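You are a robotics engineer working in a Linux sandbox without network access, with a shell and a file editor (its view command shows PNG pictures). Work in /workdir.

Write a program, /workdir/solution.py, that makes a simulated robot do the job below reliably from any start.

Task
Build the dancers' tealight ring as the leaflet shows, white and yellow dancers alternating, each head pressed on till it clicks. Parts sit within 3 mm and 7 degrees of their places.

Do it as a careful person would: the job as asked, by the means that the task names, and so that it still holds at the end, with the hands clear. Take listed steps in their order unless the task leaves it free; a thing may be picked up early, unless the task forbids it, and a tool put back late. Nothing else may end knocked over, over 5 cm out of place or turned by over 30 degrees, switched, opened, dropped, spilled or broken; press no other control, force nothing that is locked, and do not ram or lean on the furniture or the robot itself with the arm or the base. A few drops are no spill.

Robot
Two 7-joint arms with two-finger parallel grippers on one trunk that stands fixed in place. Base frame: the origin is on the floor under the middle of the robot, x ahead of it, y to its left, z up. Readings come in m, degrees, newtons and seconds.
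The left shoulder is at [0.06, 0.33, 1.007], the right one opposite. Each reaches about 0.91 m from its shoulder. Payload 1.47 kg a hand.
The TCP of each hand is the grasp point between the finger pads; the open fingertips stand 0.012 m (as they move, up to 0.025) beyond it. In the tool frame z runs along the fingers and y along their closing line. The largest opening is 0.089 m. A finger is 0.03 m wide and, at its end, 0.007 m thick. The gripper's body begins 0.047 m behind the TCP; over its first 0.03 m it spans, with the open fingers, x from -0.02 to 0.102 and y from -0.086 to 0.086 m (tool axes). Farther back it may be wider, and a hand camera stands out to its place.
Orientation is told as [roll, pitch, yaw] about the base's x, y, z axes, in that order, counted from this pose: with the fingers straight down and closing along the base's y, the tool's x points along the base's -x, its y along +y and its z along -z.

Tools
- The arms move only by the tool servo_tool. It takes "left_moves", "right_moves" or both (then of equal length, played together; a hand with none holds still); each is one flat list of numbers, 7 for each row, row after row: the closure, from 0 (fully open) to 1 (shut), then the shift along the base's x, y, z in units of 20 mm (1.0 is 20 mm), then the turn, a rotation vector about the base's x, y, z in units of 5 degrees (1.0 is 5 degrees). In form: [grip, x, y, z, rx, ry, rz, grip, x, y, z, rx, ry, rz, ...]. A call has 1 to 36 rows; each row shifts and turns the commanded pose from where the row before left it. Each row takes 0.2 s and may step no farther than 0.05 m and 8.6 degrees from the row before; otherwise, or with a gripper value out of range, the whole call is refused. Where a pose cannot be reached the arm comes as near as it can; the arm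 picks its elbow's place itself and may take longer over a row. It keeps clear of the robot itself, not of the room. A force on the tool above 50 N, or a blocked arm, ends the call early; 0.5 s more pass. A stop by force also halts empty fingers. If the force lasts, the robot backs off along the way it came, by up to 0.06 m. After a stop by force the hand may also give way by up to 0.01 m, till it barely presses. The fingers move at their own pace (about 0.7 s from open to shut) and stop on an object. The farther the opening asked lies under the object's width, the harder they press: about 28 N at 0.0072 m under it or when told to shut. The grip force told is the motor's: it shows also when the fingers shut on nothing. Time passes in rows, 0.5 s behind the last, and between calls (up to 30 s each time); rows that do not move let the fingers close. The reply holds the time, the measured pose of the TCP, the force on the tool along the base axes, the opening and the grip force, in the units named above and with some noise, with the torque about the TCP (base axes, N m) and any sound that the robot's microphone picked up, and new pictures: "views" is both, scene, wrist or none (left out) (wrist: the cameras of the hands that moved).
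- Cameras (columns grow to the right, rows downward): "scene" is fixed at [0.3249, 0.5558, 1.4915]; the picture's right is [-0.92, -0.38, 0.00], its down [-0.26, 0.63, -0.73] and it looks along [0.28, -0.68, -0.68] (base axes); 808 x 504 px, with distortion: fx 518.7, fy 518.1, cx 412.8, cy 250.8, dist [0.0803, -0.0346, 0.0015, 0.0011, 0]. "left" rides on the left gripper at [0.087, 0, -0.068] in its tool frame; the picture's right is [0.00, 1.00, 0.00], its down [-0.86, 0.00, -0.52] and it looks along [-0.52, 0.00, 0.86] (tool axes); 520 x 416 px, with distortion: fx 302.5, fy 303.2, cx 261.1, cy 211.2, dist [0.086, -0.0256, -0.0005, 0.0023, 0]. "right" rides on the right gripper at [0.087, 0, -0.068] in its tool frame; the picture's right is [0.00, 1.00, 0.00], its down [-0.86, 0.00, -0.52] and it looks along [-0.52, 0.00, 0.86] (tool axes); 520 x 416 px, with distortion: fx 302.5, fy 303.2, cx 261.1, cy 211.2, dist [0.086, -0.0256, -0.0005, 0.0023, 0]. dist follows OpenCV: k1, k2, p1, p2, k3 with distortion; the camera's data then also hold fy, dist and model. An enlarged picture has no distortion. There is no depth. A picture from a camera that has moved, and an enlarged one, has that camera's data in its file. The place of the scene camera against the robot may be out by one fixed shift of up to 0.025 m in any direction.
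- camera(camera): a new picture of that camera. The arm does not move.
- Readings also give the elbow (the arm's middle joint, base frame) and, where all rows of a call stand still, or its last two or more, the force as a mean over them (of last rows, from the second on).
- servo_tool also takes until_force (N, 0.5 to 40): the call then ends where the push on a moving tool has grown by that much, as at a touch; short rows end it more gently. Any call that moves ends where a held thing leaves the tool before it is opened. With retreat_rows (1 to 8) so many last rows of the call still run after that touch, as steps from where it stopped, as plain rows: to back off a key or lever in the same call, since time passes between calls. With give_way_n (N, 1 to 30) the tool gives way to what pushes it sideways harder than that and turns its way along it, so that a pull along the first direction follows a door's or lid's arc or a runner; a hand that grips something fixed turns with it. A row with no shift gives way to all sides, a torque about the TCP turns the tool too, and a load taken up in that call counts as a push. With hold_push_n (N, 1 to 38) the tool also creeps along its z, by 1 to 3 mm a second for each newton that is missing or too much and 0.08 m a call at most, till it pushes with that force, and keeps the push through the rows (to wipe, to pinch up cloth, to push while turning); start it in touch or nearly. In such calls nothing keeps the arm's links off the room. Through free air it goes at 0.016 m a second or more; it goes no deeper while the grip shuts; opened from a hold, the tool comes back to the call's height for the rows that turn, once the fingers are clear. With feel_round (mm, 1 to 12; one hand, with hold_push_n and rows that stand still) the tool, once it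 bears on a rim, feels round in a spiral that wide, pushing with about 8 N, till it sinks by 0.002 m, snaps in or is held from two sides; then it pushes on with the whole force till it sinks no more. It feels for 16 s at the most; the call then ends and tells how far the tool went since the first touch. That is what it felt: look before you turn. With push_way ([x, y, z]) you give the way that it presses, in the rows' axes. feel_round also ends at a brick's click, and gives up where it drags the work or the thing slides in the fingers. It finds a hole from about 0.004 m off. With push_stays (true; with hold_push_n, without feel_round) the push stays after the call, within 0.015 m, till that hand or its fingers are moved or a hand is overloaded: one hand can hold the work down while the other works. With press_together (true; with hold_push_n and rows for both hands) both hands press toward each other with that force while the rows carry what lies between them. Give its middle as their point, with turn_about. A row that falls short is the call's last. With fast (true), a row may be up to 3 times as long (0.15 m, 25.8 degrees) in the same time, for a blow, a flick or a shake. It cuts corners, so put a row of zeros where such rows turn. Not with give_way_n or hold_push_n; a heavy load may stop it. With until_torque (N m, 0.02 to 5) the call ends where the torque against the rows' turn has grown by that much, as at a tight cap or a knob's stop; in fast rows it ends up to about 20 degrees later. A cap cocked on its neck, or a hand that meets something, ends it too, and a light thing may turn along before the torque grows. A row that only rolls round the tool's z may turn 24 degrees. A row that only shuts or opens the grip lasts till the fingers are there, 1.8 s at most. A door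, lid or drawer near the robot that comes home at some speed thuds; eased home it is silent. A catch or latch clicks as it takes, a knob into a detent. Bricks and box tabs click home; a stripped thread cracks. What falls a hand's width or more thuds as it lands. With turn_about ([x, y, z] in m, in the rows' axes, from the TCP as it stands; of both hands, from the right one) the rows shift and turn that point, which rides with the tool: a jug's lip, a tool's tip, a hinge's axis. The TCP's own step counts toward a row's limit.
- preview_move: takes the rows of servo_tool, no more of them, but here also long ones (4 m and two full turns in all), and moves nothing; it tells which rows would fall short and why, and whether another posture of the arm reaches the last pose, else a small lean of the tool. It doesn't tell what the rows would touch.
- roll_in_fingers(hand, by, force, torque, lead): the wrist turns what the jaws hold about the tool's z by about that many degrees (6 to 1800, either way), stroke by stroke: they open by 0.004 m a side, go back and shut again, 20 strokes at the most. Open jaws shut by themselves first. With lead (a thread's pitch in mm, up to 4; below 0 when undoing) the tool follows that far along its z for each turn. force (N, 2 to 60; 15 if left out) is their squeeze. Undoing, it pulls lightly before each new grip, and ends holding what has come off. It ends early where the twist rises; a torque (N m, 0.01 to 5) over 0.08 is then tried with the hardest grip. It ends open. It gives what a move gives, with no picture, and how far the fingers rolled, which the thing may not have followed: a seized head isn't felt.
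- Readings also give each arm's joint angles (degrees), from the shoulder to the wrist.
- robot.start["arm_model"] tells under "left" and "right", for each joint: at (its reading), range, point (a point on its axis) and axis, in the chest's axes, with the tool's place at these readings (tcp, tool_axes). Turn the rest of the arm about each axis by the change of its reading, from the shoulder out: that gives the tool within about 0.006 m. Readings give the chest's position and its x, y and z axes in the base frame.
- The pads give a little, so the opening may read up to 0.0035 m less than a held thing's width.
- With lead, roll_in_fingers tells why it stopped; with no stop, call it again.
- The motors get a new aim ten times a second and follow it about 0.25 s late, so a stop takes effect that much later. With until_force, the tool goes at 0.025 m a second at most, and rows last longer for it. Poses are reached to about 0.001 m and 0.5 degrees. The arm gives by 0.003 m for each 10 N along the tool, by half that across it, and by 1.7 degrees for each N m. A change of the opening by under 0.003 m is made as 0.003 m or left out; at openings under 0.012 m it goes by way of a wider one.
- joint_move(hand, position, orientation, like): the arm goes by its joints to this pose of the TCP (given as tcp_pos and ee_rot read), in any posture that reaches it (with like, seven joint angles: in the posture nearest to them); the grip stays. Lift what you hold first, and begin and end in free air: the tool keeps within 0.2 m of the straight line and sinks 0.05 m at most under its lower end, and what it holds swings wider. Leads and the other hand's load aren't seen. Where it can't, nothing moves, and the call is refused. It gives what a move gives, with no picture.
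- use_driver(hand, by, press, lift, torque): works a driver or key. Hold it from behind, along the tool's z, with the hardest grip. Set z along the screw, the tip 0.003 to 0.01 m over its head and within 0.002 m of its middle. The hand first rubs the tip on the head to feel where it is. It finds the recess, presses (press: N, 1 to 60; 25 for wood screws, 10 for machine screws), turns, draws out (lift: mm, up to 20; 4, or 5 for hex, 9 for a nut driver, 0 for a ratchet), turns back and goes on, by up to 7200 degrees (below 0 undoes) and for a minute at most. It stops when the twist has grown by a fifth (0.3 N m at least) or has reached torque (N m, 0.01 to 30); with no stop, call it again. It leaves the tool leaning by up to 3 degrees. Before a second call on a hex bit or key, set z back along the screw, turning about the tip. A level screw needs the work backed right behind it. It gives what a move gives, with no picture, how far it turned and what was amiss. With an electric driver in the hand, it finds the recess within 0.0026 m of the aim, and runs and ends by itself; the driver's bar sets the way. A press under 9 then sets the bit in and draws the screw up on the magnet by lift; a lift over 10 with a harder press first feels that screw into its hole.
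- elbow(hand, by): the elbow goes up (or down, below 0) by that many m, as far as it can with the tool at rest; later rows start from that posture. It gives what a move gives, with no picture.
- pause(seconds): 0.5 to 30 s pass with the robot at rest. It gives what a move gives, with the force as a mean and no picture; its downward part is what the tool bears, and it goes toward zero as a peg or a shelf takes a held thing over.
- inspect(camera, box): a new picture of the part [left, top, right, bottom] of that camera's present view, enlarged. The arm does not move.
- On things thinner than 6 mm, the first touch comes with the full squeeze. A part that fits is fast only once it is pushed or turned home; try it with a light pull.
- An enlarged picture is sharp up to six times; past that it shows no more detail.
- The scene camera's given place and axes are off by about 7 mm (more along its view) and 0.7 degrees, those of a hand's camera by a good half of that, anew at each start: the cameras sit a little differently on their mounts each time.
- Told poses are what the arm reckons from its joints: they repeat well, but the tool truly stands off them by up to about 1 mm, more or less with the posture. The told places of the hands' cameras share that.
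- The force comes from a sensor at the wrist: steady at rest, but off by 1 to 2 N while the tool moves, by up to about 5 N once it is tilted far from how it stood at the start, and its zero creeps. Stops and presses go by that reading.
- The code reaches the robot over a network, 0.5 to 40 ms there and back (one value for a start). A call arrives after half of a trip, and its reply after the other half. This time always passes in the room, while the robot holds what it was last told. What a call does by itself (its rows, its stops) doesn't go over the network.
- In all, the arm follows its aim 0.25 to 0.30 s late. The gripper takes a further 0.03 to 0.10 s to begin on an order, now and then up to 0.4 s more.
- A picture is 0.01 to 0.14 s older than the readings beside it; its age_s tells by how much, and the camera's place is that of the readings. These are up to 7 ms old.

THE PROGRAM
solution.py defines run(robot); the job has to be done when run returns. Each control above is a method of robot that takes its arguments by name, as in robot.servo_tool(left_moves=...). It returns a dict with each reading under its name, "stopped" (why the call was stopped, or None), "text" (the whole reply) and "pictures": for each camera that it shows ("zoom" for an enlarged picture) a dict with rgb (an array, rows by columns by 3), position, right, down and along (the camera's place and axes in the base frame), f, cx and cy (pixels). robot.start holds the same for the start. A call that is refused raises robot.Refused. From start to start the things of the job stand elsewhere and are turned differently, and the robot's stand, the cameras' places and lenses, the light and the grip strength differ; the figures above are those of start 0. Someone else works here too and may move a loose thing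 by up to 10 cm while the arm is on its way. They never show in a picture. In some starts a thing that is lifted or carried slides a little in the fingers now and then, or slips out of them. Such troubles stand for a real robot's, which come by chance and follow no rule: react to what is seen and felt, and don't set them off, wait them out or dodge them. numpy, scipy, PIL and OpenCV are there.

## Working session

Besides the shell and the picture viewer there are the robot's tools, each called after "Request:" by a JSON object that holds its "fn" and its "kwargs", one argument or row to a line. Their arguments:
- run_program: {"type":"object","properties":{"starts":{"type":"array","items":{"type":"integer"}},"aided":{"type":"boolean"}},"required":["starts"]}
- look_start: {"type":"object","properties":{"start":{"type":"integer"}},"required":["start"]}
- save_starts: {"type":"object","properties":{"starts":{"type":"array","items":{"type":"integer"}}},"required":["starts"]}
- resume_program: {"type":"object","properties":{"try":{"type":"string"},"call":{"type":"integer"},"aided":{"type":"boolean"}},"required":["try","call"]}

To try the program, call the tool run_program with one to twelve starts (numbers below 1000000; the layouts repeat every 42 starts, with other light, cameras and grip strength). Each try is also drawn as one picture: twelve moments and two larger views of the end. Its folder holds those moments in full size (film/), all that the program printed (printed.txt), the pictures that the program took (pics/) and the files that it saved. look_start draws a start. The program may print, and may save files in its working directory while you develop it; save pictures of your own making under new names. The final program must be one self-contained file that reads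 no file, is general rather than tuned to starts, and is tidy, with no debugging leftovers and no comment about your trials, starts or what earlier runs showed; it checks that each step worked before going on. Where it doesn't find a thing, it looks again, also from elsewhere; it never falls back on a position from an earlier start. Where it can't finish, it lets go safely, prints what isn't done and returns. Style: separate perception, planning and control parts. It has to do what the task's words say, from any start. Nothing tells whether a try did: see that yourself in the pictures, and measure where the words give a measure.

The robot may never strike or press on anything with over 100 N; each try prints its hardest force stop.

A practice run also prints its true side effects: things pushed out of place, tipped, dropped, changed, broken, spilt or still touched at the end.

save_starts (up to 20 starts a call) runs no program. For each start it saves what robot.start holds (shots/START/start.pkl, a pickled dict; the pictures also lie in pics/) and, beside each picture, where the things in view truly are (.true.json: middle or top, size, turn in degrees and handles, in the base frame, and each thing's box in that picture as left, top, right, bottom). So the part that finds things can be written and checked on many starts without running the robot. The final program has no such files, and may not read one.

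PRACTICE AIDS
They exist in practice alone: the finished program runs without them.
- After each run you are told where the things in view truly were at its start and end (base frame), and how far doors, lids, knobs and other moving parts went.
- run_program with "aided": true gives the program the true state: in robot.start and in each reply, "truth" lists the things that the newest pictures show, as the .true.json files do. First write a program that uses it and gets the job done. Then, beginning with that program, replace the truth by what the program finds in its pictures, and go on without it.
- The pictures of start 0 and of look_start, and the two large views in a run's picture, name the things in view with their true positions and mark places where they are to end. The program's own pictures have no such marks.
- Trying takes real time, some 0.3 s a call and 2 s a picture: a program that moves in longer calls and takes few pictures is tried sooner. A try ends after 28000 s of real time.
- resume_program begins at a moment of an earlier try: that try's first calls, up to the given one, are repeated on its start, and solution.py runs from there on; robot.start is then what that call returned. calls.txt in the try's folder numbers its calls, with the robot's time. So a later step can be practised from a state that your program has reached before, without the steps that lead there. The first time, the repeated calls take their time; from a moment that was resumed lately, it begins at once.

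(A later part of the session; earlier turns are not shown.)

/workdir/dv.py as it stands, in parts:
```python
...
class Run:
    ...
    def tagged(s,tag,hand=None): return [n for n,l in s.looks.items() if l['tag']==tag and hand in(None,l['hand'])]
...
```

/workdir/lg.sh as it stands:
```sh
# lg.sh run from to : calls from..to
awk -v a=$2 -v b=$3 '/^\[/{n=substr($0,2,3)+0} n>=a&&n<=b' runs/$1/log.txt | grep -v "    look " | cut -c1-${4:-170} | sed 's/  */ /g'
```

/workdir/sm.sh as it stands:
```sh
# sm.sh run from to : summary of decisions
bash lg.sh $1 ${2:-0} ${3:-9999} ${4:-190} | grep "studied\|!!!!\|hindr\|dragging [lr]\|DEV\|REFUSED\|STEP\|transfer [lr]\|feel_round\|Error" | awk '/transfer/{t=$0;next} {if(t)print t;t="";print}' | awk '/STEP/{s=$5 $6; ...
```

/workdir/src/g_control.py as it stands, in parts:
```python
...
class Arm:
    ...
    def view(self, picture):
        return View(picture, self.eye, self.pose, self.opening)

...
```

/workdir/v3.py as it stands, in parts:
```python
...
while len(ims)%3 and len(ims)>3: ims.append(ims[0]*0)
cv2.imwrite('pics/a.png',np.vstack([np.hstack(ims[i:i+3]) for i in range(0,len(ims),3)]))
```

```bash
cd /workdir && for s in 103 129 131; do echo "== $s"; bash sm.sh 025_start$s 0 9999 170 | awk '/DEV DROP/{buf=""} {buf=buf "\n" $0} END{print buf}' | grep -v STEP | head -17 | cut -c1-150 | sed 's/ yaw [-0-9.]* sc/ sc/; s/ dancer//'; done; cat > v4.py <<'EOF'
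from restock import *
# v4.py run:tag ... : last look with that tag
ims=[]
for a in sys.argv[2:]:
    s,tag,*k=a.split(':');R=Run(sys.argv[1]+'_start'+s);n=int(tag) if tag.isdigit() else R.tagged(tag)[int(k[0]) if k else -1];n=min(R.looks,key=lambda m:abs(m-n))
    im=cv2.resize(R.view(n).rgb.astype(np.uint8)[...,::-1],(400,320));cv2.putText(im,f'{s}:{n}',(5,20),0,.7,(0,0,255),2);ims.append(im)
while len(ims)%4 and len(ims)>4: ims.append(ims[0]*0)
cv2.imwrite('pics/a.png',np.vstack([np.hstack(ims[i:i+4]) for i in range(0,len(ims),4)]))
EOF
python v4.py 025 103:check_ring 129:take_stock 131:take_stock 101:check_ring 128:check_ring 130:check_ring 133:check_ring 134:examine
```

```text
== 103

[251 388.9] DEV DROP white at 0.49 [0.6248 0.1555 0.9357]
[252 390.0] !!!! TROUBLE DEV dropped white @ fill/_insert2
[281 464.2] studied white [0.6316 0.0958 0.7684] lean 65.7 sc 0.39 | err [ 2.6 -0.2 -3.6] tilt 58 yaw -86.0 
[285 473.5] studied white [0.5998 0.1889 0.7921] lean 0.0 sc 0.69 | err [-0.2 -0.1 1.1] tilt 0 yaw -86.0 
[285 473.5] transfer left grip [ 0. 0. 82.] pitch 0 open 0.028 [[0.6 0.189 0.83 ] tilt 0 cam -86 c2] [[0.664 0.016 0.83 ] tilt 0 cam -87 c2] 
[311 504.3] studied white [0.663 0.2834 0.7917] lean 0.0 sc 0.66 | err [ 0. -0.6 0.7] tilt 0 yaw -86.0 
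[311 504.3] transfer left grip [ 0. 0. 82.] pitch 0 open 0.028 [[0.663 0.283 0.83 ] tilt 0 cam -86 c3] [[0.57 0.063 0.83 ] tilt 0 cam 33 c17] 
[332 531.1] !!!! TROUBLE no loose white is in sight @ fill/choose
[361 607.0] studied white [0.6319 0.0964 0.7682] lean 65.3 sc 0.40 | err [ 2.9 0.4 -3.8] tilt 58 yaw -85.0 
[361 607.0] !!!! TROUBLE no loose white is in sight @ fill/choose
[386 652.0] !!!! TROUBLE no loose white is in sight @ fill/choose
[411 725.3] !!!! TROUBLE no loose white is in sight @ fill/choose
[440 832.9] studied white [0.6319 0.0963 0.7685] lean 64.2 sc 0.44 | err [ 2.9 0.3 -3.5] tilt 58 yaw -85.0 
[440 832.9] !!!! TROUBLE no loose white is in sight @ fill/choose
[469 913.7] studied white [0.6325 0.0961 0.7679] lean 66.9 sc 0.38 | err [ 3.5 0.1 -4.1] tilt 58 yaw -85.0 
[473 924.7] studied white [0.4133 0.4389 0.7918] lean 14.3 sc 0.08 | err [-180.7 159.9 0.8] tilt 0 yaw -86.0 
== 129

[105 145.2] DEV DROP tealight at 0.12 [ 0.6753 -0.3372 0.8852]
[106 147.2] !!!! TROUBLE DEV dropped tealight @ fill/_insert2
[136 211.8] studied tealight [ 0.6783 -0.405 0.762 ] lean 0.6 sc 0.92 | err [-0.7 -1. -1. ] tilt 0 yaw 144.0 
[136 211.8] transfer right grip [ 0. 0. 39.] pitch 0 open 0.058 [[ 0.678 -0.405 0.779] tilt 1 cam -12 c1] [[0.608 0.02 0.798] tilt 0 cam 37 c25] 
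[161 241.4] studied tube [ 0.682 -0.2253 0.7847] lean 0.2 sc 0.79 | err [-0. -1.3 -0.3] tilt 0 yaw -94.0 
[161 241.4] transfer right grip [ 0. 0. 68.] pitch 0 open 0.073 [[ 0.682 -0.225 0.815] tilt 0 cam 14 c0] [[0.607 0.021 0.826] tilt 0 cam 38 c1] 
[187 272.1] studied white [0.5089 0.3291 0.7916] lean 0.1 sc 0.69 | err [-0.1 -0.9 0.6] tilt 0 yaw -93.0 
[187 272.1] transfer left grip [ 0. 0. 82.] pitch 0 open 0.028 [[0.509 0.329 0.83 ] tilt 0 cam 87 c3] [[0.668 0.029 0.83 ] tilt 0 cam -82 c2] 
[212 305.0] studied white [0.5744 0.2358 0.7915] lean 0.1 sc 0.70 | err [ 0.4 -1.2 0.5] tilt 0 yaw -93.0 
[212 305.0] transfer left grip [ 0. 0. 82.] pitch 0 open 0.028 [[0.574 0.236 0.83 ] tilt 0 cam -93 c3] [[0.571 0.069 0.83 ] tilt 0 cam 37 c17] 
[237 336.4] studied white [0.6485 0.3223 0.7918] lean 0.1 sc 0.67 | err [-0.5 -1.7 0.8] tilt 0 yaw -93.0 
[237 336.4] transfer left grip [ 0. 0. 82.] pitch 0 open 0.028 [[0.648 0.322 0.83 ] tilt 0 cam 87 c3] [[ 0.584 -0.036 0.83 ] tilt 0 cam -23 c1] 
[247 351.6] !!!! TROUBLE the white slipped out of the fingers @ fill/pick/rise/move/line/rows/call
[248 352.2] !!!! TROUBLE the left arm fell short @ look_again/fly/swing
[273 394.0] !!!! TROUBLE no loose white is in sight @ fill/choose
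[303 500.4] studied white [ 0.401 -0.1338 0.7829] lean 13.7 sc 0.07 | err [-169. -203.8 -8.1] tilt 0 yaw 37.0 
== 131

[344 523.7] DEV DROP white at 0.14 [0.4608 0.3141 0.9193]
[345 524.9] !!!! TROUBLE DEV dropped white @ fill/_insert2
[374 596.1] studied white [0.4865 0.2392 0.792 ] lean 0.1 sc 0.72 | err [-0.5 0.2 1. ] tilt 0 yaw -103.0 
[374 596.1] transfer left grip [ 0. 0. 82.] pitch 0 open 0.028 [[0.487 0.239 0.83 ] tilt 0 cam 77 c3] [[0.53 0.094 0.83 ] tilt 0 cam -42 c15] 
[399 626.9] studied white [0.575 0.3116 0.7918] lean 0.2 sc 0.68 | err [-0. -0.4 0.8] tilt 0 yaw -103.0 
[399 626.9] transfer left grip [ 0. 0. 82.] pitch 0 open 0.028 [[0.575 0.312 0.83 ] tilt 0 cam 77 c3] [[0.429 0.062 0.83 ] tilt 0 cam -103 c2] 
[424 655.6] studied white [0.3073 0.4232 0.7833] lean 12.9 sc 0.05 | err [-107.7 167.2 -8.7] tilt 5 yaw -103.0 
[424 655.6] !!!! TROUBLE no loose white is in sight @ fill/choose
[453 731.2] studied white [0.3089 0.4199 0.7842] lean 16.4 sc 0.10 | err [-106.1 163.9 -7.8] tilt 5 yaw -103.0 
[453 731.2] !!!! TROUBLE no loose white is in sight @ fill/choose
[482 804.8] studied white [0.304 0.4125 0.7849] lean 12.9 sc 0.09 | err [-111. 156.5 -7.1] tilt 5 yaw -103.0 
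[482 804.8] !!!! TROUBLE no loose white is in sight @ fill/choose
[507 845.9] !!!! TROUBLE no loose white is in sight @ fill/choose
[536 949.9] studied white [0.2945 0.4295 0.7835] lean 12.3 sc 0.00 | err [-120.5 173.5 -8.5] tilt 5 yaw -103.0 
[536 949.9] !!!! TROUBLE no loose white is in sight @ fill/choose
[565 1026.8] studied white [0.2879 0.4093 0.7841] lean 13.6 sc 0.06 | err [-127.1 153.3 -7.9] tilt 5 yaw -103.0 
```

View /workdir/pics/a.png

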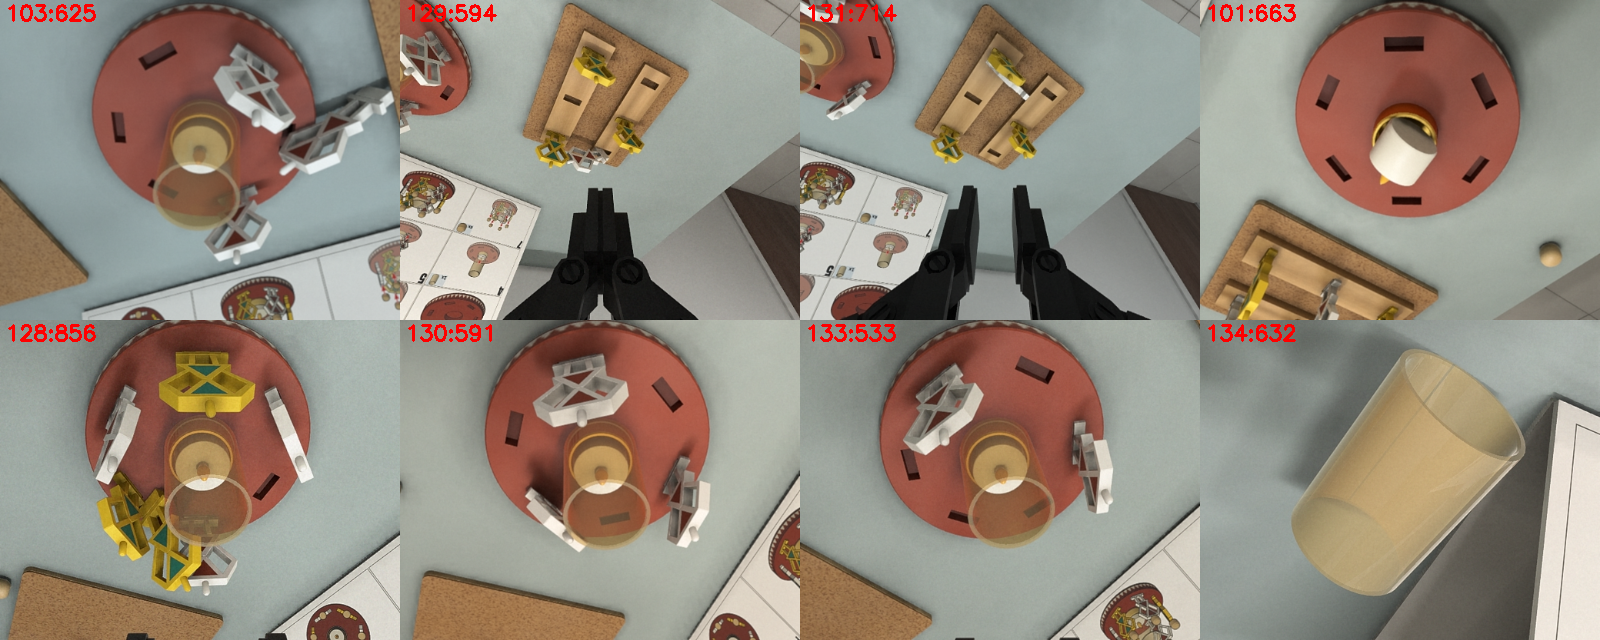

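```bash
cd /workdir && for s in 133 130 128; do echo "== $s"; bash sm.sh 025_start$s 0 9999 170 | awk '/DEV DROP/{buf=""} {buf=buf "\n" $0} END{print buf}' | grep -v "STEP\|transfer" | head -13 | cut -c1-150 | sed 's/ yaw [-0-9.]* sc/ sc/; s/ dancer//'; done; echo == 126; grep "!!!!\|DEV DROP" runs/025_start126/log.txt | cut -c1-130; grep -B8 "fell short" runs/025_start129/log.txt | grep "  \. " | cut -c1-260 | tail -2
```

```text
== 133

[222 322.9] DEV DROP white at 0.0 [0.4717 0.4228 0.9152]
[223 324.0] !!!! TROUBLE DEV dropped white @ fill/_insert2
[252 393.4] studied white [0.5515 0.3374 0.7914] lean 0.1 sc 0.71 | err [-0.5 -0.6 0.4] tilt 0 yaw -85.0 
[270 415.6] . servo l 2r g1.00 d[0. 0. 0.] {'hold_push_n': 6, 'feel_round': 4} -> [0.5882 0.1884 0.8305] F [ 0.1 -0.7 1.7] w 0.008 stopped in row 2 (l
[278 422.4] studied white [0.6125 0.4331 0.7913] lean 0.1 sc 0.67 | err [-0.5 -0.9 0.3] tilt 0 yaw -85.0 
[300 448.6] !!!! TROUBLE no loose white is in sight @ fill/choose
[325 483.1] !!!! TROUBLE no loose white is in sight @ fill/choose
[350 548.5] !!!! TROUBLE no loose white is in sight @ fill/choose
[375 617.6] !!!! TROUBLE no loose white is in sight @ fill/choose
[405 722.0] studied white [ 0.3636 -0.1725 0.7908] lean 15.0 sc 0.10 | err [-129.4 -319.5 -0.2] tilt 0 yaw 83.0 
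[410 730.1] studied white [0.3563 0.4207 0.7913] lean 13.5 sc 0.03 | err [-114.7 31.7 17.3] tilt 90 yaw -95.0 
[410 730.1] !!!! TROUBLE no loose white is in sight @ fill/choose
== 130

[267 392.8] DEV DROP white at 1.0 [ 0.5686 -0.0242 0.9144]
[268 394.0] !!!! TROUBLE DEV dropped white @ fill/_insert2
[293 429.8] !!!! TROUBLE no loose white is in sight @ fill/choose
[322 538.8] studied white [0.4107 0.432 0.7911] lean 14.5 sc 0.09 | err [-91.3 179. 0.1] tilt 0 yaw -99.0 
[322 538.8] !!!! TROUBLE no loose white is in sight @ fill/choose
[347 579.8] !!!! TROUBLE no loose white is in sight @ fill/choose
[372 648.0] !!!! TROUBLE no loose white is in sight @ fill/choose
[397 716.3] !!!! TROUBLE no loose white is in sight @ fill/choose
[422 790.5] !!!! TROUBLE no loose white is in sight @ fill/choose
[447 859.5] !!!! TROUBLE no loose white is in sight @ fill/choose
[472 933.7] !!!! TROUBLE no loose white is in sight @ fill/choose
[497 1002.5] !!!! TROUBLE no loose white is in sight @ fill/choose
== 128

[502 765.3] DEV DROP yellow at 1.0 [0.5081 0.0387 0.9155]
[503 766.5] !!!! TROUBLE DEV dropped yellow @ fill/_insert2
[532 827.2] studied yellow [0.5931 0.2797 0.7913] lean 0.1 sc 0.71 | err [ 0.1 -0.3 0.3] tilt 0 yaw -97.0 
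[554 854.2] !!!! TROUBLE no loose yellow is in sight @ fill/choose
[583 927.6] studied white [0.5677 0.03 0.7926] lean 2.3 sc 0.40 | err [-0.3 -2. 0.6] tilt 6 yaw 23.0 
[587 941.5] studied white [0.3568 0.2023 0.7823] lean 13.7 sc 0.13 | err [-125.2 104.3 -8.7] tilt 0 yaw 83.0 
[587 941.5] !!!! TROUBLE no loose white is in sight @ fill/choose
[616 1016.9] studied white [0.568 0.031 0.7911] lean 5.7 sc 0.54 | err [ 0. -1. -0.9] tilt 6 yaw 23.0 
[624 1035.6] !!!! TROUBLE the left hand met something @ fill/pick/move
[650 1078.5] !!!! TROUBLE no loose white is in sight @ fill/choose
[679 1184.4] studied white [0.5683 0.0307 0.7912] lean 5.5 sc 0.52 | err [-0.7 -1.3 -0.8] tilt 6 yaw 23.0 
[683 1196.2] !!!! TROUBLE the white is not where it was @ fill/pick/confirmed
== 126
[ 79  114.1] DEV DROP holder at 0.23 [ 0.6226 -0.3574  0.8846]
[ 80  116.1] !!!! TROUBLE DEV dropped holder @ fill/_insert2
[261  373.1] DEV DROP white dancer at 1.0 [0.5669 0.0609 0.9146]
[262  374.2] !!!! TROUBLE DEV dropped white dancer @ fill/_insert2
[427  632.3] DEV DROP yellow dancer at 0.64 [0.6116 0.0658 0.9167]
[428  633.5] !!!! TROUBLE DEV dropped yellow dancer @ fill/_insert2
[624  935.8] DEV DROP head at 0.0 [ 0.6364 -0.4     0.8809]
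[625  937.0] !!!! TROUBLE DEV dropped head @ fill/_insert2
[247  351.6]     . servo l 5r g1.00 d[  0.    0.  121.4]  -> [0.6495 0.3225 0.9435] F [ 0.4  0.3 -0.3] w 0.0  thud
[248  352.2]     . joint l   -> [0.6495 0.3226 0.9435] F [ 0.3  0.2 -0.5] w 0.0 stopped (left hand): the held thing left the tool; the commanded pose  
```

```bash
cd /workdir && wc -l src/*.py tail.py && ls runs | tail -30 && cat build.sh dbuild.sh
```

```text
   117 src/a_base.py
   379 src/b_shapes.py
   306 src/c_view.py
   196 src/d_survey.py
   172 src/e_scene.py
   621 src/f_plan.py
   156 src/g_control.py
   468 src/h_job.py
   232 tail.py
  2647 total
018_start61
019_start57
020_start53
021_start53
022_start53
023_start100
023_start84
023_start85
023_start86
023_start87
023_start88
023_start89
023_start90
023_start91
023_start92
023_start93
023_start94
024_start88
025_start101
025_start102
025_start103
025_start126
025_start127
025_start128
025_start129
025_start130
025_start131
025_start132
025_start133
025_start134
cd /workdir; cat src/[a-z]_*.py > ${1:-solution.py}
# dbuild.sh [stop_at] [try call]
cd /workdir; cat src/[a-z]_*.py tail.py > solution.py
echo "MAX_SETBACKS = ${MS:-4}" >> solution.py; echo "STOP_AT = ${1:-None}" >> solution.py
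if [ -n "$2" ]; then echo "RESUME = ('$2', $3)" >> solution.py; else echo "RESUME = None" >> solution.py; fi
echo "DROPS, SEED, TILT = ${DROPS:-[]}, ${SEED:-0}, ${TILT:-15}" >> solution.py
python lint.py solution.py
```

```bash
cd /workdir && cat src/a_*.py src/b_*.py src/c_*.py
```

```text
"""Builds the dancers' tealight ring with two arms, guided by the cameras on the hands.

The file has five parts: shapes, perception, planning, control and the job itself.
Lengths are in metres and, unless a name says otherwise, angles in degrees.
"""
import collections
import copy
import functools
import itertools

import cv2
import numpy as np
from scipy.optimize import least_squares
from scipy.spatial.transform import Rotation

MM = 0.001
X_AXIS, Y_AXIS, UP = np.eye(3)
FINGERS_DOWN = np.diag([-1.0, 1.0, -1.0])


class Trouble(Exception):
    """A step did not work out. shape names the kind of part, if any, that may have fallen."""

    def __init__(self, message, shape=None):
        super().__init__(message)
        self.shape = shape


class Refusal(Trouble):
    """The robot would not make a move, and nothing has moved."""


def unit(vector):
    vector = np.asarray(vector, float)
    return vector / np.maximum(np.linalg.norm(vector, axis=-1, keepdims=True), 1e-12)


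def spin(vector):
    """The rotation matrix of a rotation vector given in radians."""
    return cv2.Rodrigues(np.asarray(vector, float))[0]


def turn(axis, degrees):
    return spin(unit(axis) * np.radians(degrees))


def turn_between(start, end):
    """The rotation vector, in degrees, that takes one orientation to another."""
    return Rotation.from_matrix(end @ start.T).as_rotvec(degrees=True)


def swing_onto(start, end):
    """The shortest rotation that takes one direction to another."""
    axis = np.cross(start, end)
    if np.linalg.norm(axis) < 1e-9:
        return np.eye(3) if np.dot(start, end) > 0 else turn(square_to(start), 180)
    return spin(unit(axis) * np.arctan2(np.linalg.norm(axis), np.dot(start, end)))


def square_to(direction):
    return unit(np.cross(direction, X_AXIS if abs(direction[0]) < 0.7 else Y_AXIS))


def angle_between(a, b):
    return float(np.degrees(np.arccos(np.clip(unit(a) @ unit(b), -1, 1))))


def heading(degrees):
    radians = np.radians(degrees)
    return np.stack([np.cos(radians), np.sin(radians), np.zeros_like(radians)], axis=-1)


def bearing(vector):
    return float(np.degrees(np.arctan2(vector[1], vector[0])))


def wrap(degrees, period=360.0):
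    return (degrees + period / 2) % period - period / 2


def at_height(point, z):
    return np.array([point[0], point[1], z], float)


def apart(a, b):
    """The distance of two points as seen from above."""
    return float(np.hypot(a[0] - b[0], a[1] - b[1]))


class Pose:
    """A place and an orientation."""

    def __init__(self, pos=(0, 0, 0), rot=None):
        self.pos = np.array(pos, float)
        self.rot = np.eye(3) if rot is None else np.array(rot, float)

    def __matmul__(self, other):
        return Pose(self.pos + self.rot @ other.pos, self.rot @ other.rot)

    def inverse(self):
        return Pose(-self.rot.T @ self.pos, self.rot.T)

    def to_world(self, points):
        return np.asarray(points, float) @ self.rot.T + self.pos

    def to_local(self, points):
        return (np.asarray(points, float) - self.pos) @ self.rot

    def shifted(self, shift):
        return Pose(self.pos + shift, self.rot)

    def turned(self, rot, about):
        return Pose(about + rot @ (self.pos - about), rot @ self.rot)

    @property
    def axis(self):
        return self.rot[:, 2]


# ======================================================================================
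# Shapes: the parts, the leaflet and the hand. A part's origin is the middle of its foot.
# ======================================================================================

TABLE = 0.740
MAT, RAIL = TABLE + 8 * MM, TABLE + 18 * MM
CLUTTER = TABLE + 107 * MM


def ring(radius, z, count):
    """Points on a level circle, with its directions there."""
    angles = np.arange(count) * 360 / count
    return heading(angles) * radius + UP * z, heading(angles + 90)


def dotted(starts, ends, step):
    """Points spread on straight pieces, with the pieces' directions."""
    starts, ways = np.asarray(starts, float), np.subtract(ends, starts)
    counts = np.maximum(1, np.linalg.norm(ways, axis=1) // step).astype(int)
    piece = np.repeat(np.arange(len(starts)), counts)
    share = np.concatenate([(np.arange(count) + 0.5) / count for count in counts])
    return starts[piece] + share[:, None] * ways[piece], unit(ways)[piece]


def dotted_loop(corners, step):
    return dotted(corners, np.roll(corners, -1, axis=0), step)


def joined(pieces):
    return tuple(np.concatenate(column) for column in zip(*pieces))


def silhouette(vertices, eye, count):
    """The outline of a convex body as seen from the eye."""
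    rays = vertices - eye
    ahead = unit(rays.mean(axis=0))
    right = square_to(ahead)
    flat = rays @ np.array([right, np.cross(ahead, right)]).T / (rays @ ahead)[:, None]
    loop = cv2.convexHull(flat.astype(np.float32), returnPoints=False)[:, 0]
    loop = np.append(loop, loop[0])
    run = np.append(0, np.cumsum(np.linalg.norm(np.diff(flat[loop], axis=0), axis=1)))

    def at(shares):
        return np.stack([np.interp(shares % 1 * run[-1], run, column)
                         for column in vertices[loop].T], axis=1)

    shares = np.arange(count) / count
    return at(shares), unit(at(shares + 0.2 / count) - at(shares - 0.2 / count))


def lathe(profile, count):
    return np.concatenate([ring(radius * MM, z * MM, count)[0] for radius, z in profile])


def box_skin(low, high, step):
    """Points on the faces of a box."""
    sides = [np.linspace(a, b, int(np.ceil((b - a) / step)) + 1) for a, b in zip(low, high)]
    grid = np.stack(np.meshgrid(*sides, indexing="ij"), axis=-1).reshape(-1, 3)
    return grid[(np.isclose(grid, low) | np.isclose(grid, high)).any(axis=1)]


class Shape:
    """What the cameras and the planner need to know of a thing.

    edges(eye) gives the points and directions of the lines seen from a place. spots(eye)
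    gives points of the thing's main colour and, if it has one, of its second. tints bounds
    these colours: the logarithms of red and of blue over green, less the table top's.
    """

    def __init__(self, name, width, height, cloud, tints):
        self.name, self.width, self.height = name, width * MM, height * MM
        self.cloud, self.tints = cloud, np.array(tints, float).reshape(-1, 2, 2)
        self.middle = UP * self.height / 2
        self.bounds = np.array([cloud.min(axis=0) - 1e-6, cloud.max(axis=0) + 1e-6])

    def has_colour(self, tints, rank):
        return ((tints >= self.tints[rank, :, 0]) & (tints <= self.tints[rank, :, 1])).all(axis=-1)

    def hides(self, points, eye):
        """Which of the points the thing covers from the eye; all is in its own frame."""
        ways = unit(eye - points) + 1e-9
        walls = (self.bounds[:, None] - points) / ways
        first, last = np.maximum(walls.min(axis=0).max(axis=1), MM), walls.max(axis=0).min(axis=1)
        met = last > first
        steps = first[met, None] + (last - first)[met, None] * np.linspace(0, 1, 20) ** 1.5
        met[met] = self.contains(points[met, None] + ways[met, None] * steps[..., None]).any(axis=1)
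        return met

    def contains(self, points):
        return np.hypot(points[..., 0], points[..., 1]) < self.width / 2

    def leaning(self):
        return [turn(heading(way), 14) @ rot for way in range(0, 360, 45) for rot in self.standing()]

    def lying(self):
        """The attitudes in which the thing can be laid down, its top toward x."""
        return [turn(Y_AXIS, 90)]

    def resting(self, rot):
        """The pose, turned so, on a floor at height zero with the middle over the origin."""
        return Pose(at_height(-rot @ self.middle, -(self.cloud @ rot[2]).min()), rot)


class Round(Shape):
    """A turned part, given in mm by its outline, the circles on its top and a tip on it."""

    def __init__(self, name, outline, circles, tints, spot_radius, tip=()):
        corners = np.array([(0, 0, 0), *((r, 0, z) for r, z in (*outline, *tip)),
                            (0, 0, (tip or outline)[-1][1])], float)
        dense = np.vstack([corners, dotted(corners[:-1], corners[1:], 2.0)[0]])
        cloud = np.concatenate([ring(r * MM, z * MM, max(1, int(3.2 * r)))[0] for r, _, z in dense])
        super().__init__(name, 2 * corners[:, 0].max(), outline[-1][1], cloud, tints)
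        self.body = lathe(outline, 60)
        self.tip = lathe(tip, 16) if tip else None
        self.circles, self.spot_radius = circles, spot_radius * MM

    def edges(self, eye):
        pieces = [silhouette(self.body, eye, 56)]
        if eye[2] > self.height:
            pieces += [ring(radius * MM, z * MM, 36) for radius, z in self.circles]
            if self.tip is not None:
                pieces.append(silhouette(self.tip, eye, 10))
        return joined(pieces)

    def spots(self, eye):
        ahead = unit(eye - self.middle)
        if self.tip is not None and ahead[2] > 0.4:
            return [ring(self.spot_radius, self.height, 8)[0], ring(MM, self.height + 7 * MM, 4)[0]]
        return [self.middle + ring(self.spot_radius, 0, 8)[0] @ swing_onto(UP, ahead).T]

    def standing(self):
        return [np.eye(3)]

    def toppled(self):
        lying = [turn(heading(yaw), 90) for yaw in range(0, 360, 15)]
        if self.tip is None:
            return lying + [turn(X_AXIS, 180)]
        return lying + [turn(heading(yaw), 137) for yaw in range(0, 360, 15)]


class Disc(Shape):
    SLOT_RADIUS, SLOT_LENGTH, SLOT_WIDTH = 61.1 * MM, 24.6 * MM, 8.55 * MM
    RECESS_RADIUS, DEPTH = 23.35 * MM, 10 * MM

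    def __init__(self):
        outline = [(80, 0), (80, 18), *((radius, 18) for radius in range(78, 23, -2))]
        super().__init__("disc", 160, 18, lathe(outline, 240), [(0.45, 1.2), (-0.3, 0.05)])
        half = np.array([(1, 1, 0), (-1, 1, 0), (-1, -1, 0), (1, -1, 0)]) / 2
        mouth = half * (self.SLOT_LENGTH, self.SLOT_WIDTH, 0) + UP * self.DEPTH
        self.lines = joined([ring(self.width / 2, self.height - MM, 72),
                             ring(self.RECESS_RADIUS, self.height, 30),
                             *(dotted_loop(self.slot(k).to_world(mouth), 2.7 * MM)
                               for k in range(6))])

    def slot(self, index):
        """The pose of a dancer that stands in this slot."""
        foot = at_height(heading(60.0 * index) * self.SLOT_RADIUS, self.height - self.DEPTH)
        return Pose(foot, turn(UP, 60.0 * index + 90))

    def edges(self, eye):
        return self.lines

    def spots(self, eye):
        return [ring(42 * MM, self.height, 12)[0]]

    def standing(self):
        return [turn(UP, yaw) for yaw in range(0, 60, 5)]


class Dancer(Shape):
    """A flat figure: x runs along its width, y through its thickness."""

    THICKNESS, SHOULDERS = 8 * MM, 76 * MM
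    ELBOWS, FOOT = (25.9 * MM, 58.6 * MM), (16 * MM, 13 * MM)
    HALF_OUTLINE = [(12, 0), (12, 10), (16, 10), (16, 14), (8.1, 14), (8.9, 30), (15.8, 30),
                    (11, 39), (25.9, 58.6), (15.8, 76)]
    ARM_WINDOW = [(9.1, 41.8), (21.4, 58.8), (13.6, 72), (2.5, 53)]
    LEG_WINDOW = [(4.1, 14), (4.9, 30), (-4.9, 30), (-4.1, 14)]
    INLAYS = [[(9.6, 33.4), (0, 49), (-9.6, 33.4)], [(9.6, 72.6), (-9.6, 72.6), (0, 57)]]

    def __init__(self, name, tints):
        def mirrored(corners):
            return [(-x, z) for x, z in reversed(corners)]

        def in_space(corners):
            return np.array([(x, 0, z) for x, z in corners]) * MM

        outline = self.HALF_OUTLINE + mirrored(self.HALF_OUTLINE)
        cuts = [outline, self.ARM_WINDOW, mirrored(self.ARM_WINDOW), self.LEG_WINDOW]
        self.solid = np.zeros((400, 320), np.uint8)
        cv2.fillPoly(self.solid, [np.rint(np.array(cut) * 4 + (160, 40)).astype(np.int32)
                                  for cut in cuts], 1)
        self.solid = cv2.erode(self.solid, np.ones((3, 3), np.uint8))
        self.cut = joined([dotted_loop(in_space(cut), 4 * MM) for cut in cuts])
        self.inlay = joined([dotted_loop(in_space(inlay), 3 * MM) for inlay in self.INLAYS])
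        self.side = Y_AXIS * self.THICKNESS / 2
        corners = in_space(outline)
        self.across = dotted(corners - self.side, corners + self.side, 2.6 * MM)
        self.peg = lathe([(2.5, 76), (2.5, 84.5), (1.8, 86.3), (0.5, 87)], 16)
        rim = np.vstack([corners, dotted_loop(corners, 1.5 * MM)[0]])
        cloud = np.vstack([rim + share * self.side for share in (-1, -0.5, 0, 0.5, 1)] + [self.peg])
        super().__init__(name, 52, 87, cloud, tints)

    def edges(self, eye):
        near = self.side * np.sign(eye[1])
        pieces = [(self.cut[0] + near, self.cut[1]), (self.cut[0] - near, self.cut[1]), self.across]
        if abs(eye[1]) > 0.15 * np.linalg.norm(eye - self.middle):
            pieces.append((self.inlay[0] + near, self.inlay[1]))
        peg = silhouette(self.peg, eye, 14)
        points, ways = joined(pieces + [tuple(column[peg[0][:, 2] > 78 * MM] for column in peg)])
        seen = ~self.hides(points, eye)
        return points[seen], ways[seen]

    def contains(self, points):
        return self.solid[(points[..., 2] / MM * 4 + 40.5).astype(int),
                          (points[..., 0] / MM * 4 + 160.5).astype(int)] > 0

    def spots(self, eye):
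        upper = np.array([(6, 0, 75), (12, 0, 75), (17.5, 0, 69), (21, 0, 63)]) * MM
        near = self.side * np.sign(eye[1])
        body = np.vstack([upper, upper * (-1, 1, 1)]) + near / 2
        if abs(eye[1]) < 0.3 * np.linalg.norm(eye - self.middle):
            return [body]
        return [body, np.array([(0, 0, 68), (0, 0, 66), (0, 0, 40), (0, 0, 38)]) * MM + near]

    def standing(self):
        return [turn(UP, yaw) for yaw in range(0, 180, 10)]

    def lying(self):
        """Flat, and on the edge from foot to elbow."""
        return [turn(Y_AXIS, 90) @ turn(UP, 90), turn(Y_AXIS, bearing(np.subtract(self.ELBOWS, self.FOOT)))]

    def toppled(self):
        tips = [turn(Y_AXIS, lean) @ turn(UP, 90) for lean in (108, 72, 50)] + self.lying()
        return [turn(UP, yaw) @ tip for yaw in range(0, 360, 10) for tip in tips]


class Leaflet(Shape):
    """The stand's sloping sheet: y runs along its lower edge and x points behind it."""

    SHEET, LEAN = (0.42, 0.30), 30

    def __init__(self):
        width, length = self.SHEET
        rise = turn(Y_AXIS, self.LEAN) @ UP * length
        self.corners = np.array([Y_AXIS * width / 2 * side + rise * top
                                 for side, top in ((1, 0), (-1, 0), (-1, 1), (1, 1))])
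        across, up = np.meshgrid(np.arange(-width / 2, width / 2, 1.4 * MM), np.linspace(0, 1, 200))
        sheet = across.reshape(-1, 1) * Y_AXIS + up.reshape(-1, 1) * rise
        prop = sheet * (-1, 1, 1) + X_AXIS * 2 * rise[0]
        super().__init__("leaflet", width / MM, rise[2] / MM, np.vstack([sheet, prop]),
                         [(0.04, 0.2), (-0.1, 0.06)])
        self.lines = dotted_loop(self.corners, 12 * MM)

    def edges(self, eye):
        return self.lines

    def contains(self, points):
< truncated lines 378-485 >
...,
                       ((66, -28, -105), (106, 28, -58)), ((30, -12, -150), (90, 12, -90))]) * MM


@functools.lru_cache(maxsize=None)
def hand_points(opening):
    """Points on the hand's skin, in the tool's frame, and which of them are off the fingers."""
    boxes = finger_boxes(opening)
    slim = boxes[:, 1, 2] > 0
    fingers = np.vstack([box_skin(*box, 6 * MM) for box in boxes[slim]])
    body = np.vstack([box_skin(*box, 15 * MM) for box in (*boxes[~slim], *BODY_BOXES)])
    return np.vstack([fingers, body]), np.arange(len(fingers) + len(body)) >= len(fingers)


# ======================================================================================
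# Perception: shapes are laid over the hands' pictures and moved till their edges agree.
# ======================================================================================

WHITE_TINT = (0.085, -0.04)


class Eye:
    """What is learnt of a hand's camera: how it sits and how it shows the table's colour."""

    def __init__(self):
        self.mount = Pose()
        self.table_tint = np.zeros(2)


class View:
    """One picture with its lens, and the hand that took it."""

    def __init__(self, picture, eye, tool, opening):
        axes = np.array([picture[name] for name in ("right", "down", "along")], float).T
        told = Pose(picture["position"], Rotation.from_matrix(axes).as_matrix())
        self.eye, self.tool, self.on_tool = eye, tool, tool.inverse() @ told
        self.rgb = np.asarray(picture["rgb"], np.float32)
        self.focal = np.array([picture["f"], picture.get("fy", picture["f"])])
        self.centre = np.array([picture["cx"], picture["cy"]])
        self.bend = np.array(picture.get("dist", np.zeros(5)), float)
        self.fields, self.others = {}, []
        self.free = np.ones(self.rgb.shape[:2], np.uint8)
        for low, high in finger_boxes(opening):
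            self.cover(self.tool.to_world(box_skin(low - MM, high + MM, 0.02)))

    @property
    def pose(self):
        return self.tool @ self.on_tool @ self.eye.mount

    def cover(self, points):
        """Rules out the part of the picture that a convex body hides."""
        local = self.pose.to_local(points)
        local = local[local[:, 2] > 15 * MM]
        if len(local) > 2:
            hull = cv2.convexHull(np.rint(self.pixels(local)).astype(np.int32))
            cv2.fillConvexPoly(self.free, hull, 0)
            cv2.polylines(self.free, [hull], True, 0, 2 + int(2 * MM * self.scale(points.mean(axis=0))))

    def behind(self, clouds):
        view = copy.copy(self)
        view.free = self.free.copy()
        for cloud in clouds:
            view.cover(cloud)
        return view

    def among(self, things):
        """The view for fitting something that these things may partly hide."""
        view = copy.copy(self)
        view.others = things
        return view

    def unhidden(self, local):
        return ~hidden(self.pose.to_world(local), self.pose.pos, self.others)

    def from_hand(self, tool):
        """The same lens on the hand in another pose, for working out where things will show."""
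        view = copy.copy(self)
        view.tool = tool
        return view

    def between_fingers(self):
        """The view for what its own hand holds, which the fingers do not hide."""
        view = copy.copy(self)
        view.free = np.ones_like(self.free)
        return view

    def pixels(self, local):
        depth = np.maximum(local[..., 2], 1e-3)
        x, y = local[..., 0] / depth, local[..., 1] / depth
        if self.bend.any():
            k1, k2, p1, p2 = self.bend[:4]
            square = np.minimum(x * x + y * y, 2.0)
            gain = 1 + square * (k1 + k2 * square)
            x, y = (x * gain + 2 * p1 * x * y + p2 * (square + 2 * x * x),
                    y * gain + 2 * p2 * x * y + p1 * (square + 2 * y * y))
        return np.stack([x, y], axis=-1) * self.focal + self.centre

    def project(self, points):
        return self.pixels(self.pose.to_local(points))

    def cells(self, pixels):
        """The nearest rows and columns, and which of the pixels are in plain sight."""
        height, width = self.free.shape
        columns = np.clip(pixels[..., 0] + 0.5, 0, width - 1).astype(np.intp)
        rows = np.clip(pixels[..., 1] + 0.5, 0, height - 1).astype(np.intp)
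        inside = (columns > 1) & (columns < width - 2) & (rows > 1) & (rows < height - 2)
        return rows, columns, inside & (self.free[rows, columns] > 0)

    def scale(self, point):
        """Pixels to the metre at a point."""
        return self.focal[0] / max(self.pose.to_local(point)[2], 0.05)

    def sample(self, pixels):
        pixels = pixels.astype(np.float32)
        return cv2.remap(self.rgb, pixels[..., 0], pixels[..., 1], cv2.INTER_CUBIC,
                         borderMode=cv2.BORDER_REPLICATE)

    def tints(self, points):
        """The colour at the points, measured against the table's, and which are in sight.

        Where the picture is burnt out, the colour is at least as warm as white.
        """
        key = tuple(self.eye.table_tint)
        if key not in self.fields:
            smooth = cv2.GaussianBlur(self.rgb, (0, 0), 1.0)
            light = np.log(smooth + 4)
            tints = light[..., ::2] - light[..., 1:2] - self.eye.table_tint
            warmed = np.clip(tints, (WHITE_TINT[0], -np.inf), (np.inf, WHITE_TINT[1]))
            self.fields[key] = np.where(smooth[..., :2] > 248, warmed, tints)
        rows, columns, seen = self.cells(self.project(points))
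        return self.fields[key][rows, columns], seen

    def grain(self, blur):
        """How the lines run near each pixel: their normal's doubled angle as a complex number."""
        blur = max(0.7, round(blur * 2) / 2)
        if blur not in self.fields:
            light = cv2.GaussianBlur(np.log(self.rgb + 25), (0, 0), 0.4 + 0.25 * blur)
            dx, dy = (cv2.Scharr(light, cv2.CV_32F, *order) / 32 for order in ((1, 0), (0, 1)))
            xx, yy, xy = (cv2.GaussianBlur((a * b).sum(axis=2), (0, 0), blur)
                          for a, b in ((dx, dx), (dy, dy), (dx, dy)))
            self.fields[blur] = (xx - yy + 2j * xy) / (xx + yy + 4e-4 / (1 + blur))
        return self.fields[blur]

    def lines_at(self, local, ways):
        """The pixels of points on lines, in the camera's frame, and the lines' normals there."""
        pixels = self.pixels(local)
        along = unit(self.pixels(local + 1e-4 * ways) - pixels)
        return pixels, along[:, ::-1] * (-1, 1)

    def edge_offsets(self, pixels, normals, reach):
        """How far along each normal the likeliest edge lies, and where there is one."""
        steps = np.arange(-np.ceil(reach) - 1.5, np.ceil(reach) + 1.6, 0.5)
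        track = pixels[:, None] + steps[:, None] * normals[:, None]
        sideways = normals[:, None, ::-1] * (-1, 1)
        colours = sum(self.sample(track + k * sideways) for k in (-1.2, 0, 1.2)) / 3
        slope = np.linalg.norm(colours[:, 2:] - colours[:, :-2], axis=2)
        before, here, after = slope[:, :-2], slope[:, 1:-1], slope[:, 2:]
        steps = steps[2:-2]
        worth = np.sqrt(here) * np.exp(-(steps / reach) ** 2 / 2)
        worth[(here <= before) | (here < after) | (here < 3)] = 0
        best = np.arange(len(pixels)), worth.argmax(axis=1)
        curve = np.minimum(before[best] - 2 * here[best] + after[best], -1e-6)
        offsets = steps[best[1]] + np.clip((before[best] - after[best]) / curve, -1, 1) / 4
        return offsets, (worth[best] > 0) & self.cells(pixels)[2]


def agreement(shape, views, pose, shifts, slack, most=400):
    """For each shift of a pose, how well the shape's edges run along lines in the pictures.

    1 is a perfect match and 0 is chance, as are lines that all run one way. slack is how far
    off an edge may lie.
    """
    total, weight = np.zeros(len(shifts)), np.zeros(len(shifts))
    central = pose.shifted(shifts.mean(axis=0))
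    for view in views:
        camera = view.pose
        on_camera = camera.inverse() @ central
        points, ways = shape.edges(central.to_local(camera.pos))
        keep = np.linspace(0, len(points) - 1, min(most, len(points))).astype(int)
        local = on_camera.to_world(points[keep])
        _, normals = view.lines_at(local, ways[keep] @ on_camera.rot.T)
        moves = (shifts - shifts.mean(axis=0)) @ camera.rot
        rows, columns, seen = view.cells(view.pixels(local + moves[:, None]))
        seen &= view.unhidden(local)
        field = view.grain(slack * view.scale(central.to_world(shape.middle)))
        found, wanted = field[rows, columns], (normals[:, 0] - 1j * normals[:, 1]) ** 2
        usual = (wanted * seen).sum(axis=1) / np.maximum(seen.sum(axis=1), 1)
        total += (found * (wanted - usual[:, None]) * seen).real.mean(axis=1)
        weight += seen.mean(axis=1) * (1 - np.abs(usual) ** 2)
    return total / np.maximum(weight + 0.05, 0.5)


def coloured(shape, views, pose, shifts):
    """For each shift of a pose, the share of the shape's spots that have the right colour."""
    right, count = np.zeros((2, len(shape.tints), len(shifts)))
    central = pose.shifted(shifts.mean(axis=0))
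    for view in views:
        for k, spots in enumerate(shape.spots(central.to_local(view.pose.pos))):
            tints, seen = view.tints(pose.to_world(spots) + shifts[:, None])
            seen &= ~hidden(central.to_world(spots), view.pose.pos, view.others)
            right[k] += (shape.has_colour(tints, k) & seen).sum(axis=1)
            count[k] += seen.sum(axis=1)
    shares = right / np.maximum(count, 4)
    shares[1:][count[1:] < 4] = 1
    return shares.min(axis=0)


NO_SHIFT = np.zeros((1, 3))


def judged(shape, views, pose, slack=0.5 * MM):
    """The thing at a pose, scored by its edges; the wrong colour lowers the score."""
    edges = agreement(shape, views, pose, NO_SHIFT, slack)[0]
    colour = coloured(shape, views, pose, NO_SHIFT)[0]
    return Thing(shape, pose, float(edges * min(1.0, colour / 0.5)))


def align(shape, views, cameras, spreads, reaches, start=0.0):
    """Finds the numbers that lay a shape's edges best on the pictures' edges.

    cameras(numbers) gives each view's camera in the shape's frame. spreads tells how far
    each number may stray from zero, and reaches how far edges are sought in each round.
    """
    spreads = np.asarray(spreads, float)
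    loose = np.diag(spreads)[spreads > 0]
    state = (start * np.ones(len(spreads)))[spreads > 0] / spreads[spreads > 0]
    for reach in reaches:
        now = cameras(state @ loose)
        nudged = [cameras((state + 1e-3 * step) @ loose) for step in np.eye(len(loose))]
        slopes, gaps, bounds = [], [], []
        for k, view in enumerate(views):
            points, ways = shape.edges(now[k].pos)
            pixels, normals = view.lines_at(now[k].to_local(points), ways @ now[k].rot)
            span = np.clip(reach * view.focal[0] / np.linalg.norm(now[k].pos - shape.middle), 1.5, 25)
            offsets, found = view.edge_offsets(pixels, normals, span)
            found &= view.unhidden(now[k].to_local(points))
            moved = np.array([view.pixels(other[k].to_local(points)) for other in nudged])
            slopes.append(((moved - pixels) * normals).sum(axis=2).T[found] / 1e-3)
            gaps.append(offsets[found])
            bounds.append(np.full(found.sum(), span / 4))
        slopes, gaps, bounds = map(np.concatenate, (slopes, gaps, bounds))
        step = np.zeros(len(state))
        for widen in (4, 2, 1, 1, 1):
            weights = 0.25 / ((widen * bounds) ** 2 + (gaps - slopes @ step) ** 2)
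            step = np.linalg.solve(slopes.T * weights @ slopes + np.eye(len(state)),
                                   slopes.T @ (weights * gaps) - state)
        state += step
    return state @ loose


def refined(shape, views, pose, shift, twist, reach=3 * MM, axes=np.eye(3)):
    """Fits a thing's pose; shift and twist bound the change along and about the axes.

    Its size is left a little loose, so that blurred edges are not taken for nearness.
    """
    middle = pose.to_world(shape.middle)

    def changed(numbers):
        return pose.turned(spin(axes @ numbers[3:6]), middle).shifted(axes @ numbers[:3])

    def cameras(numbers):
        back = changed(numbers).inverse()
        return [back @ place.shifted((place.pos - middle) * numbers[6]) for place in places]

    places = [view.pose for view in views]
    spreads = [*(np.ones(3) * shift), *np.radians(np.ones(3) * twist), 0.3 * MM / shape.width]
    reaches = np.geomspace(reach, 0.5 * MM, 6).tolist() + [0.5 * MM]
    return judged(shape, views, changed(align(shape, views, cameras, spreads, reaches)))


def level_grid(low, high, step):
    xs, ys = np.meshgrid(np.arange(low[0], high[0], step), np.arange(low[1], high[1], step),
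                         indexing="ij")
    return np.stack([xs, ys, np.zeros_like(xs)], axis=-1)


def searched(shape, views, trials, step, count):
    """The best places, well apart, for a shape; each trial is a pose with shifts to try."""
    found = []
    for pose, shifts in trials:
        tiles = (shifts - shifts.min(axis=0, initial=np.inf)) // (30 * step) @ (1, 1000, 0)
        for tile in (shifts[tiles == number] for number in np.unique(tiles)):
            centre = pose.to_world(shape.middle) + tile.mean(axis=0)
            near = [view for view in views if angle_between(view.pose.axis, centre - view.pose.pos) < 55]
            tile = tile[coloured(shape, near, pose, tile) > 0.35]
            if len(tile):
                scores = agreement(shape, near, pose, tile, 0.5 * step, most=70)
                found += [Thing(shape, pose.shifted(tile[k]), scores[k]) for k in np.argsort(-scores)[:12]]
    return distinct(found, count, 4 * step)


def likely_trials(shape, views, poses, grid, step):
    """Each pose with those shifts of a level grid where the pictures show the shape's colour."""
    @functools.lru_cache(maxsize=None)
    def layer(level):
        right, count = np.zeros((2, *grid.shape[:2]))
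        for view in views:
            tints, seen = view.tints(grid + UP * level * step)
            right += seen & shape.has_colour(tints, 0)
            count += seen
        return right / np.maximum(count, 1)

    for pose in poses:
        cells = np.rint(pose.to_world(shape.spots(pose.to_local(UP * 10))[0]) / step).astype(int)
        share = np.mean([np.roll(layer(z), (-x, -y), axis=(0, 1)) for x, y, z in cells], axis=0)
        yield pose, grid[share > 0.3]


def distinct(things, count, gap):
    """The best few things that lie at least a gap apart."""
    kept, middles = [], np.empty((0, 3))
    for thing in sorted(things, key=lambda thing: -thing.score):
        if len(kept) == count:
            break
        if not (np.linalg.norm((middles - thing.middle)[:, :2], axis=1) < gap).any():
            kept.append(thing)
            middles = np.vstack([middles, thing.middle])
    return kept
```

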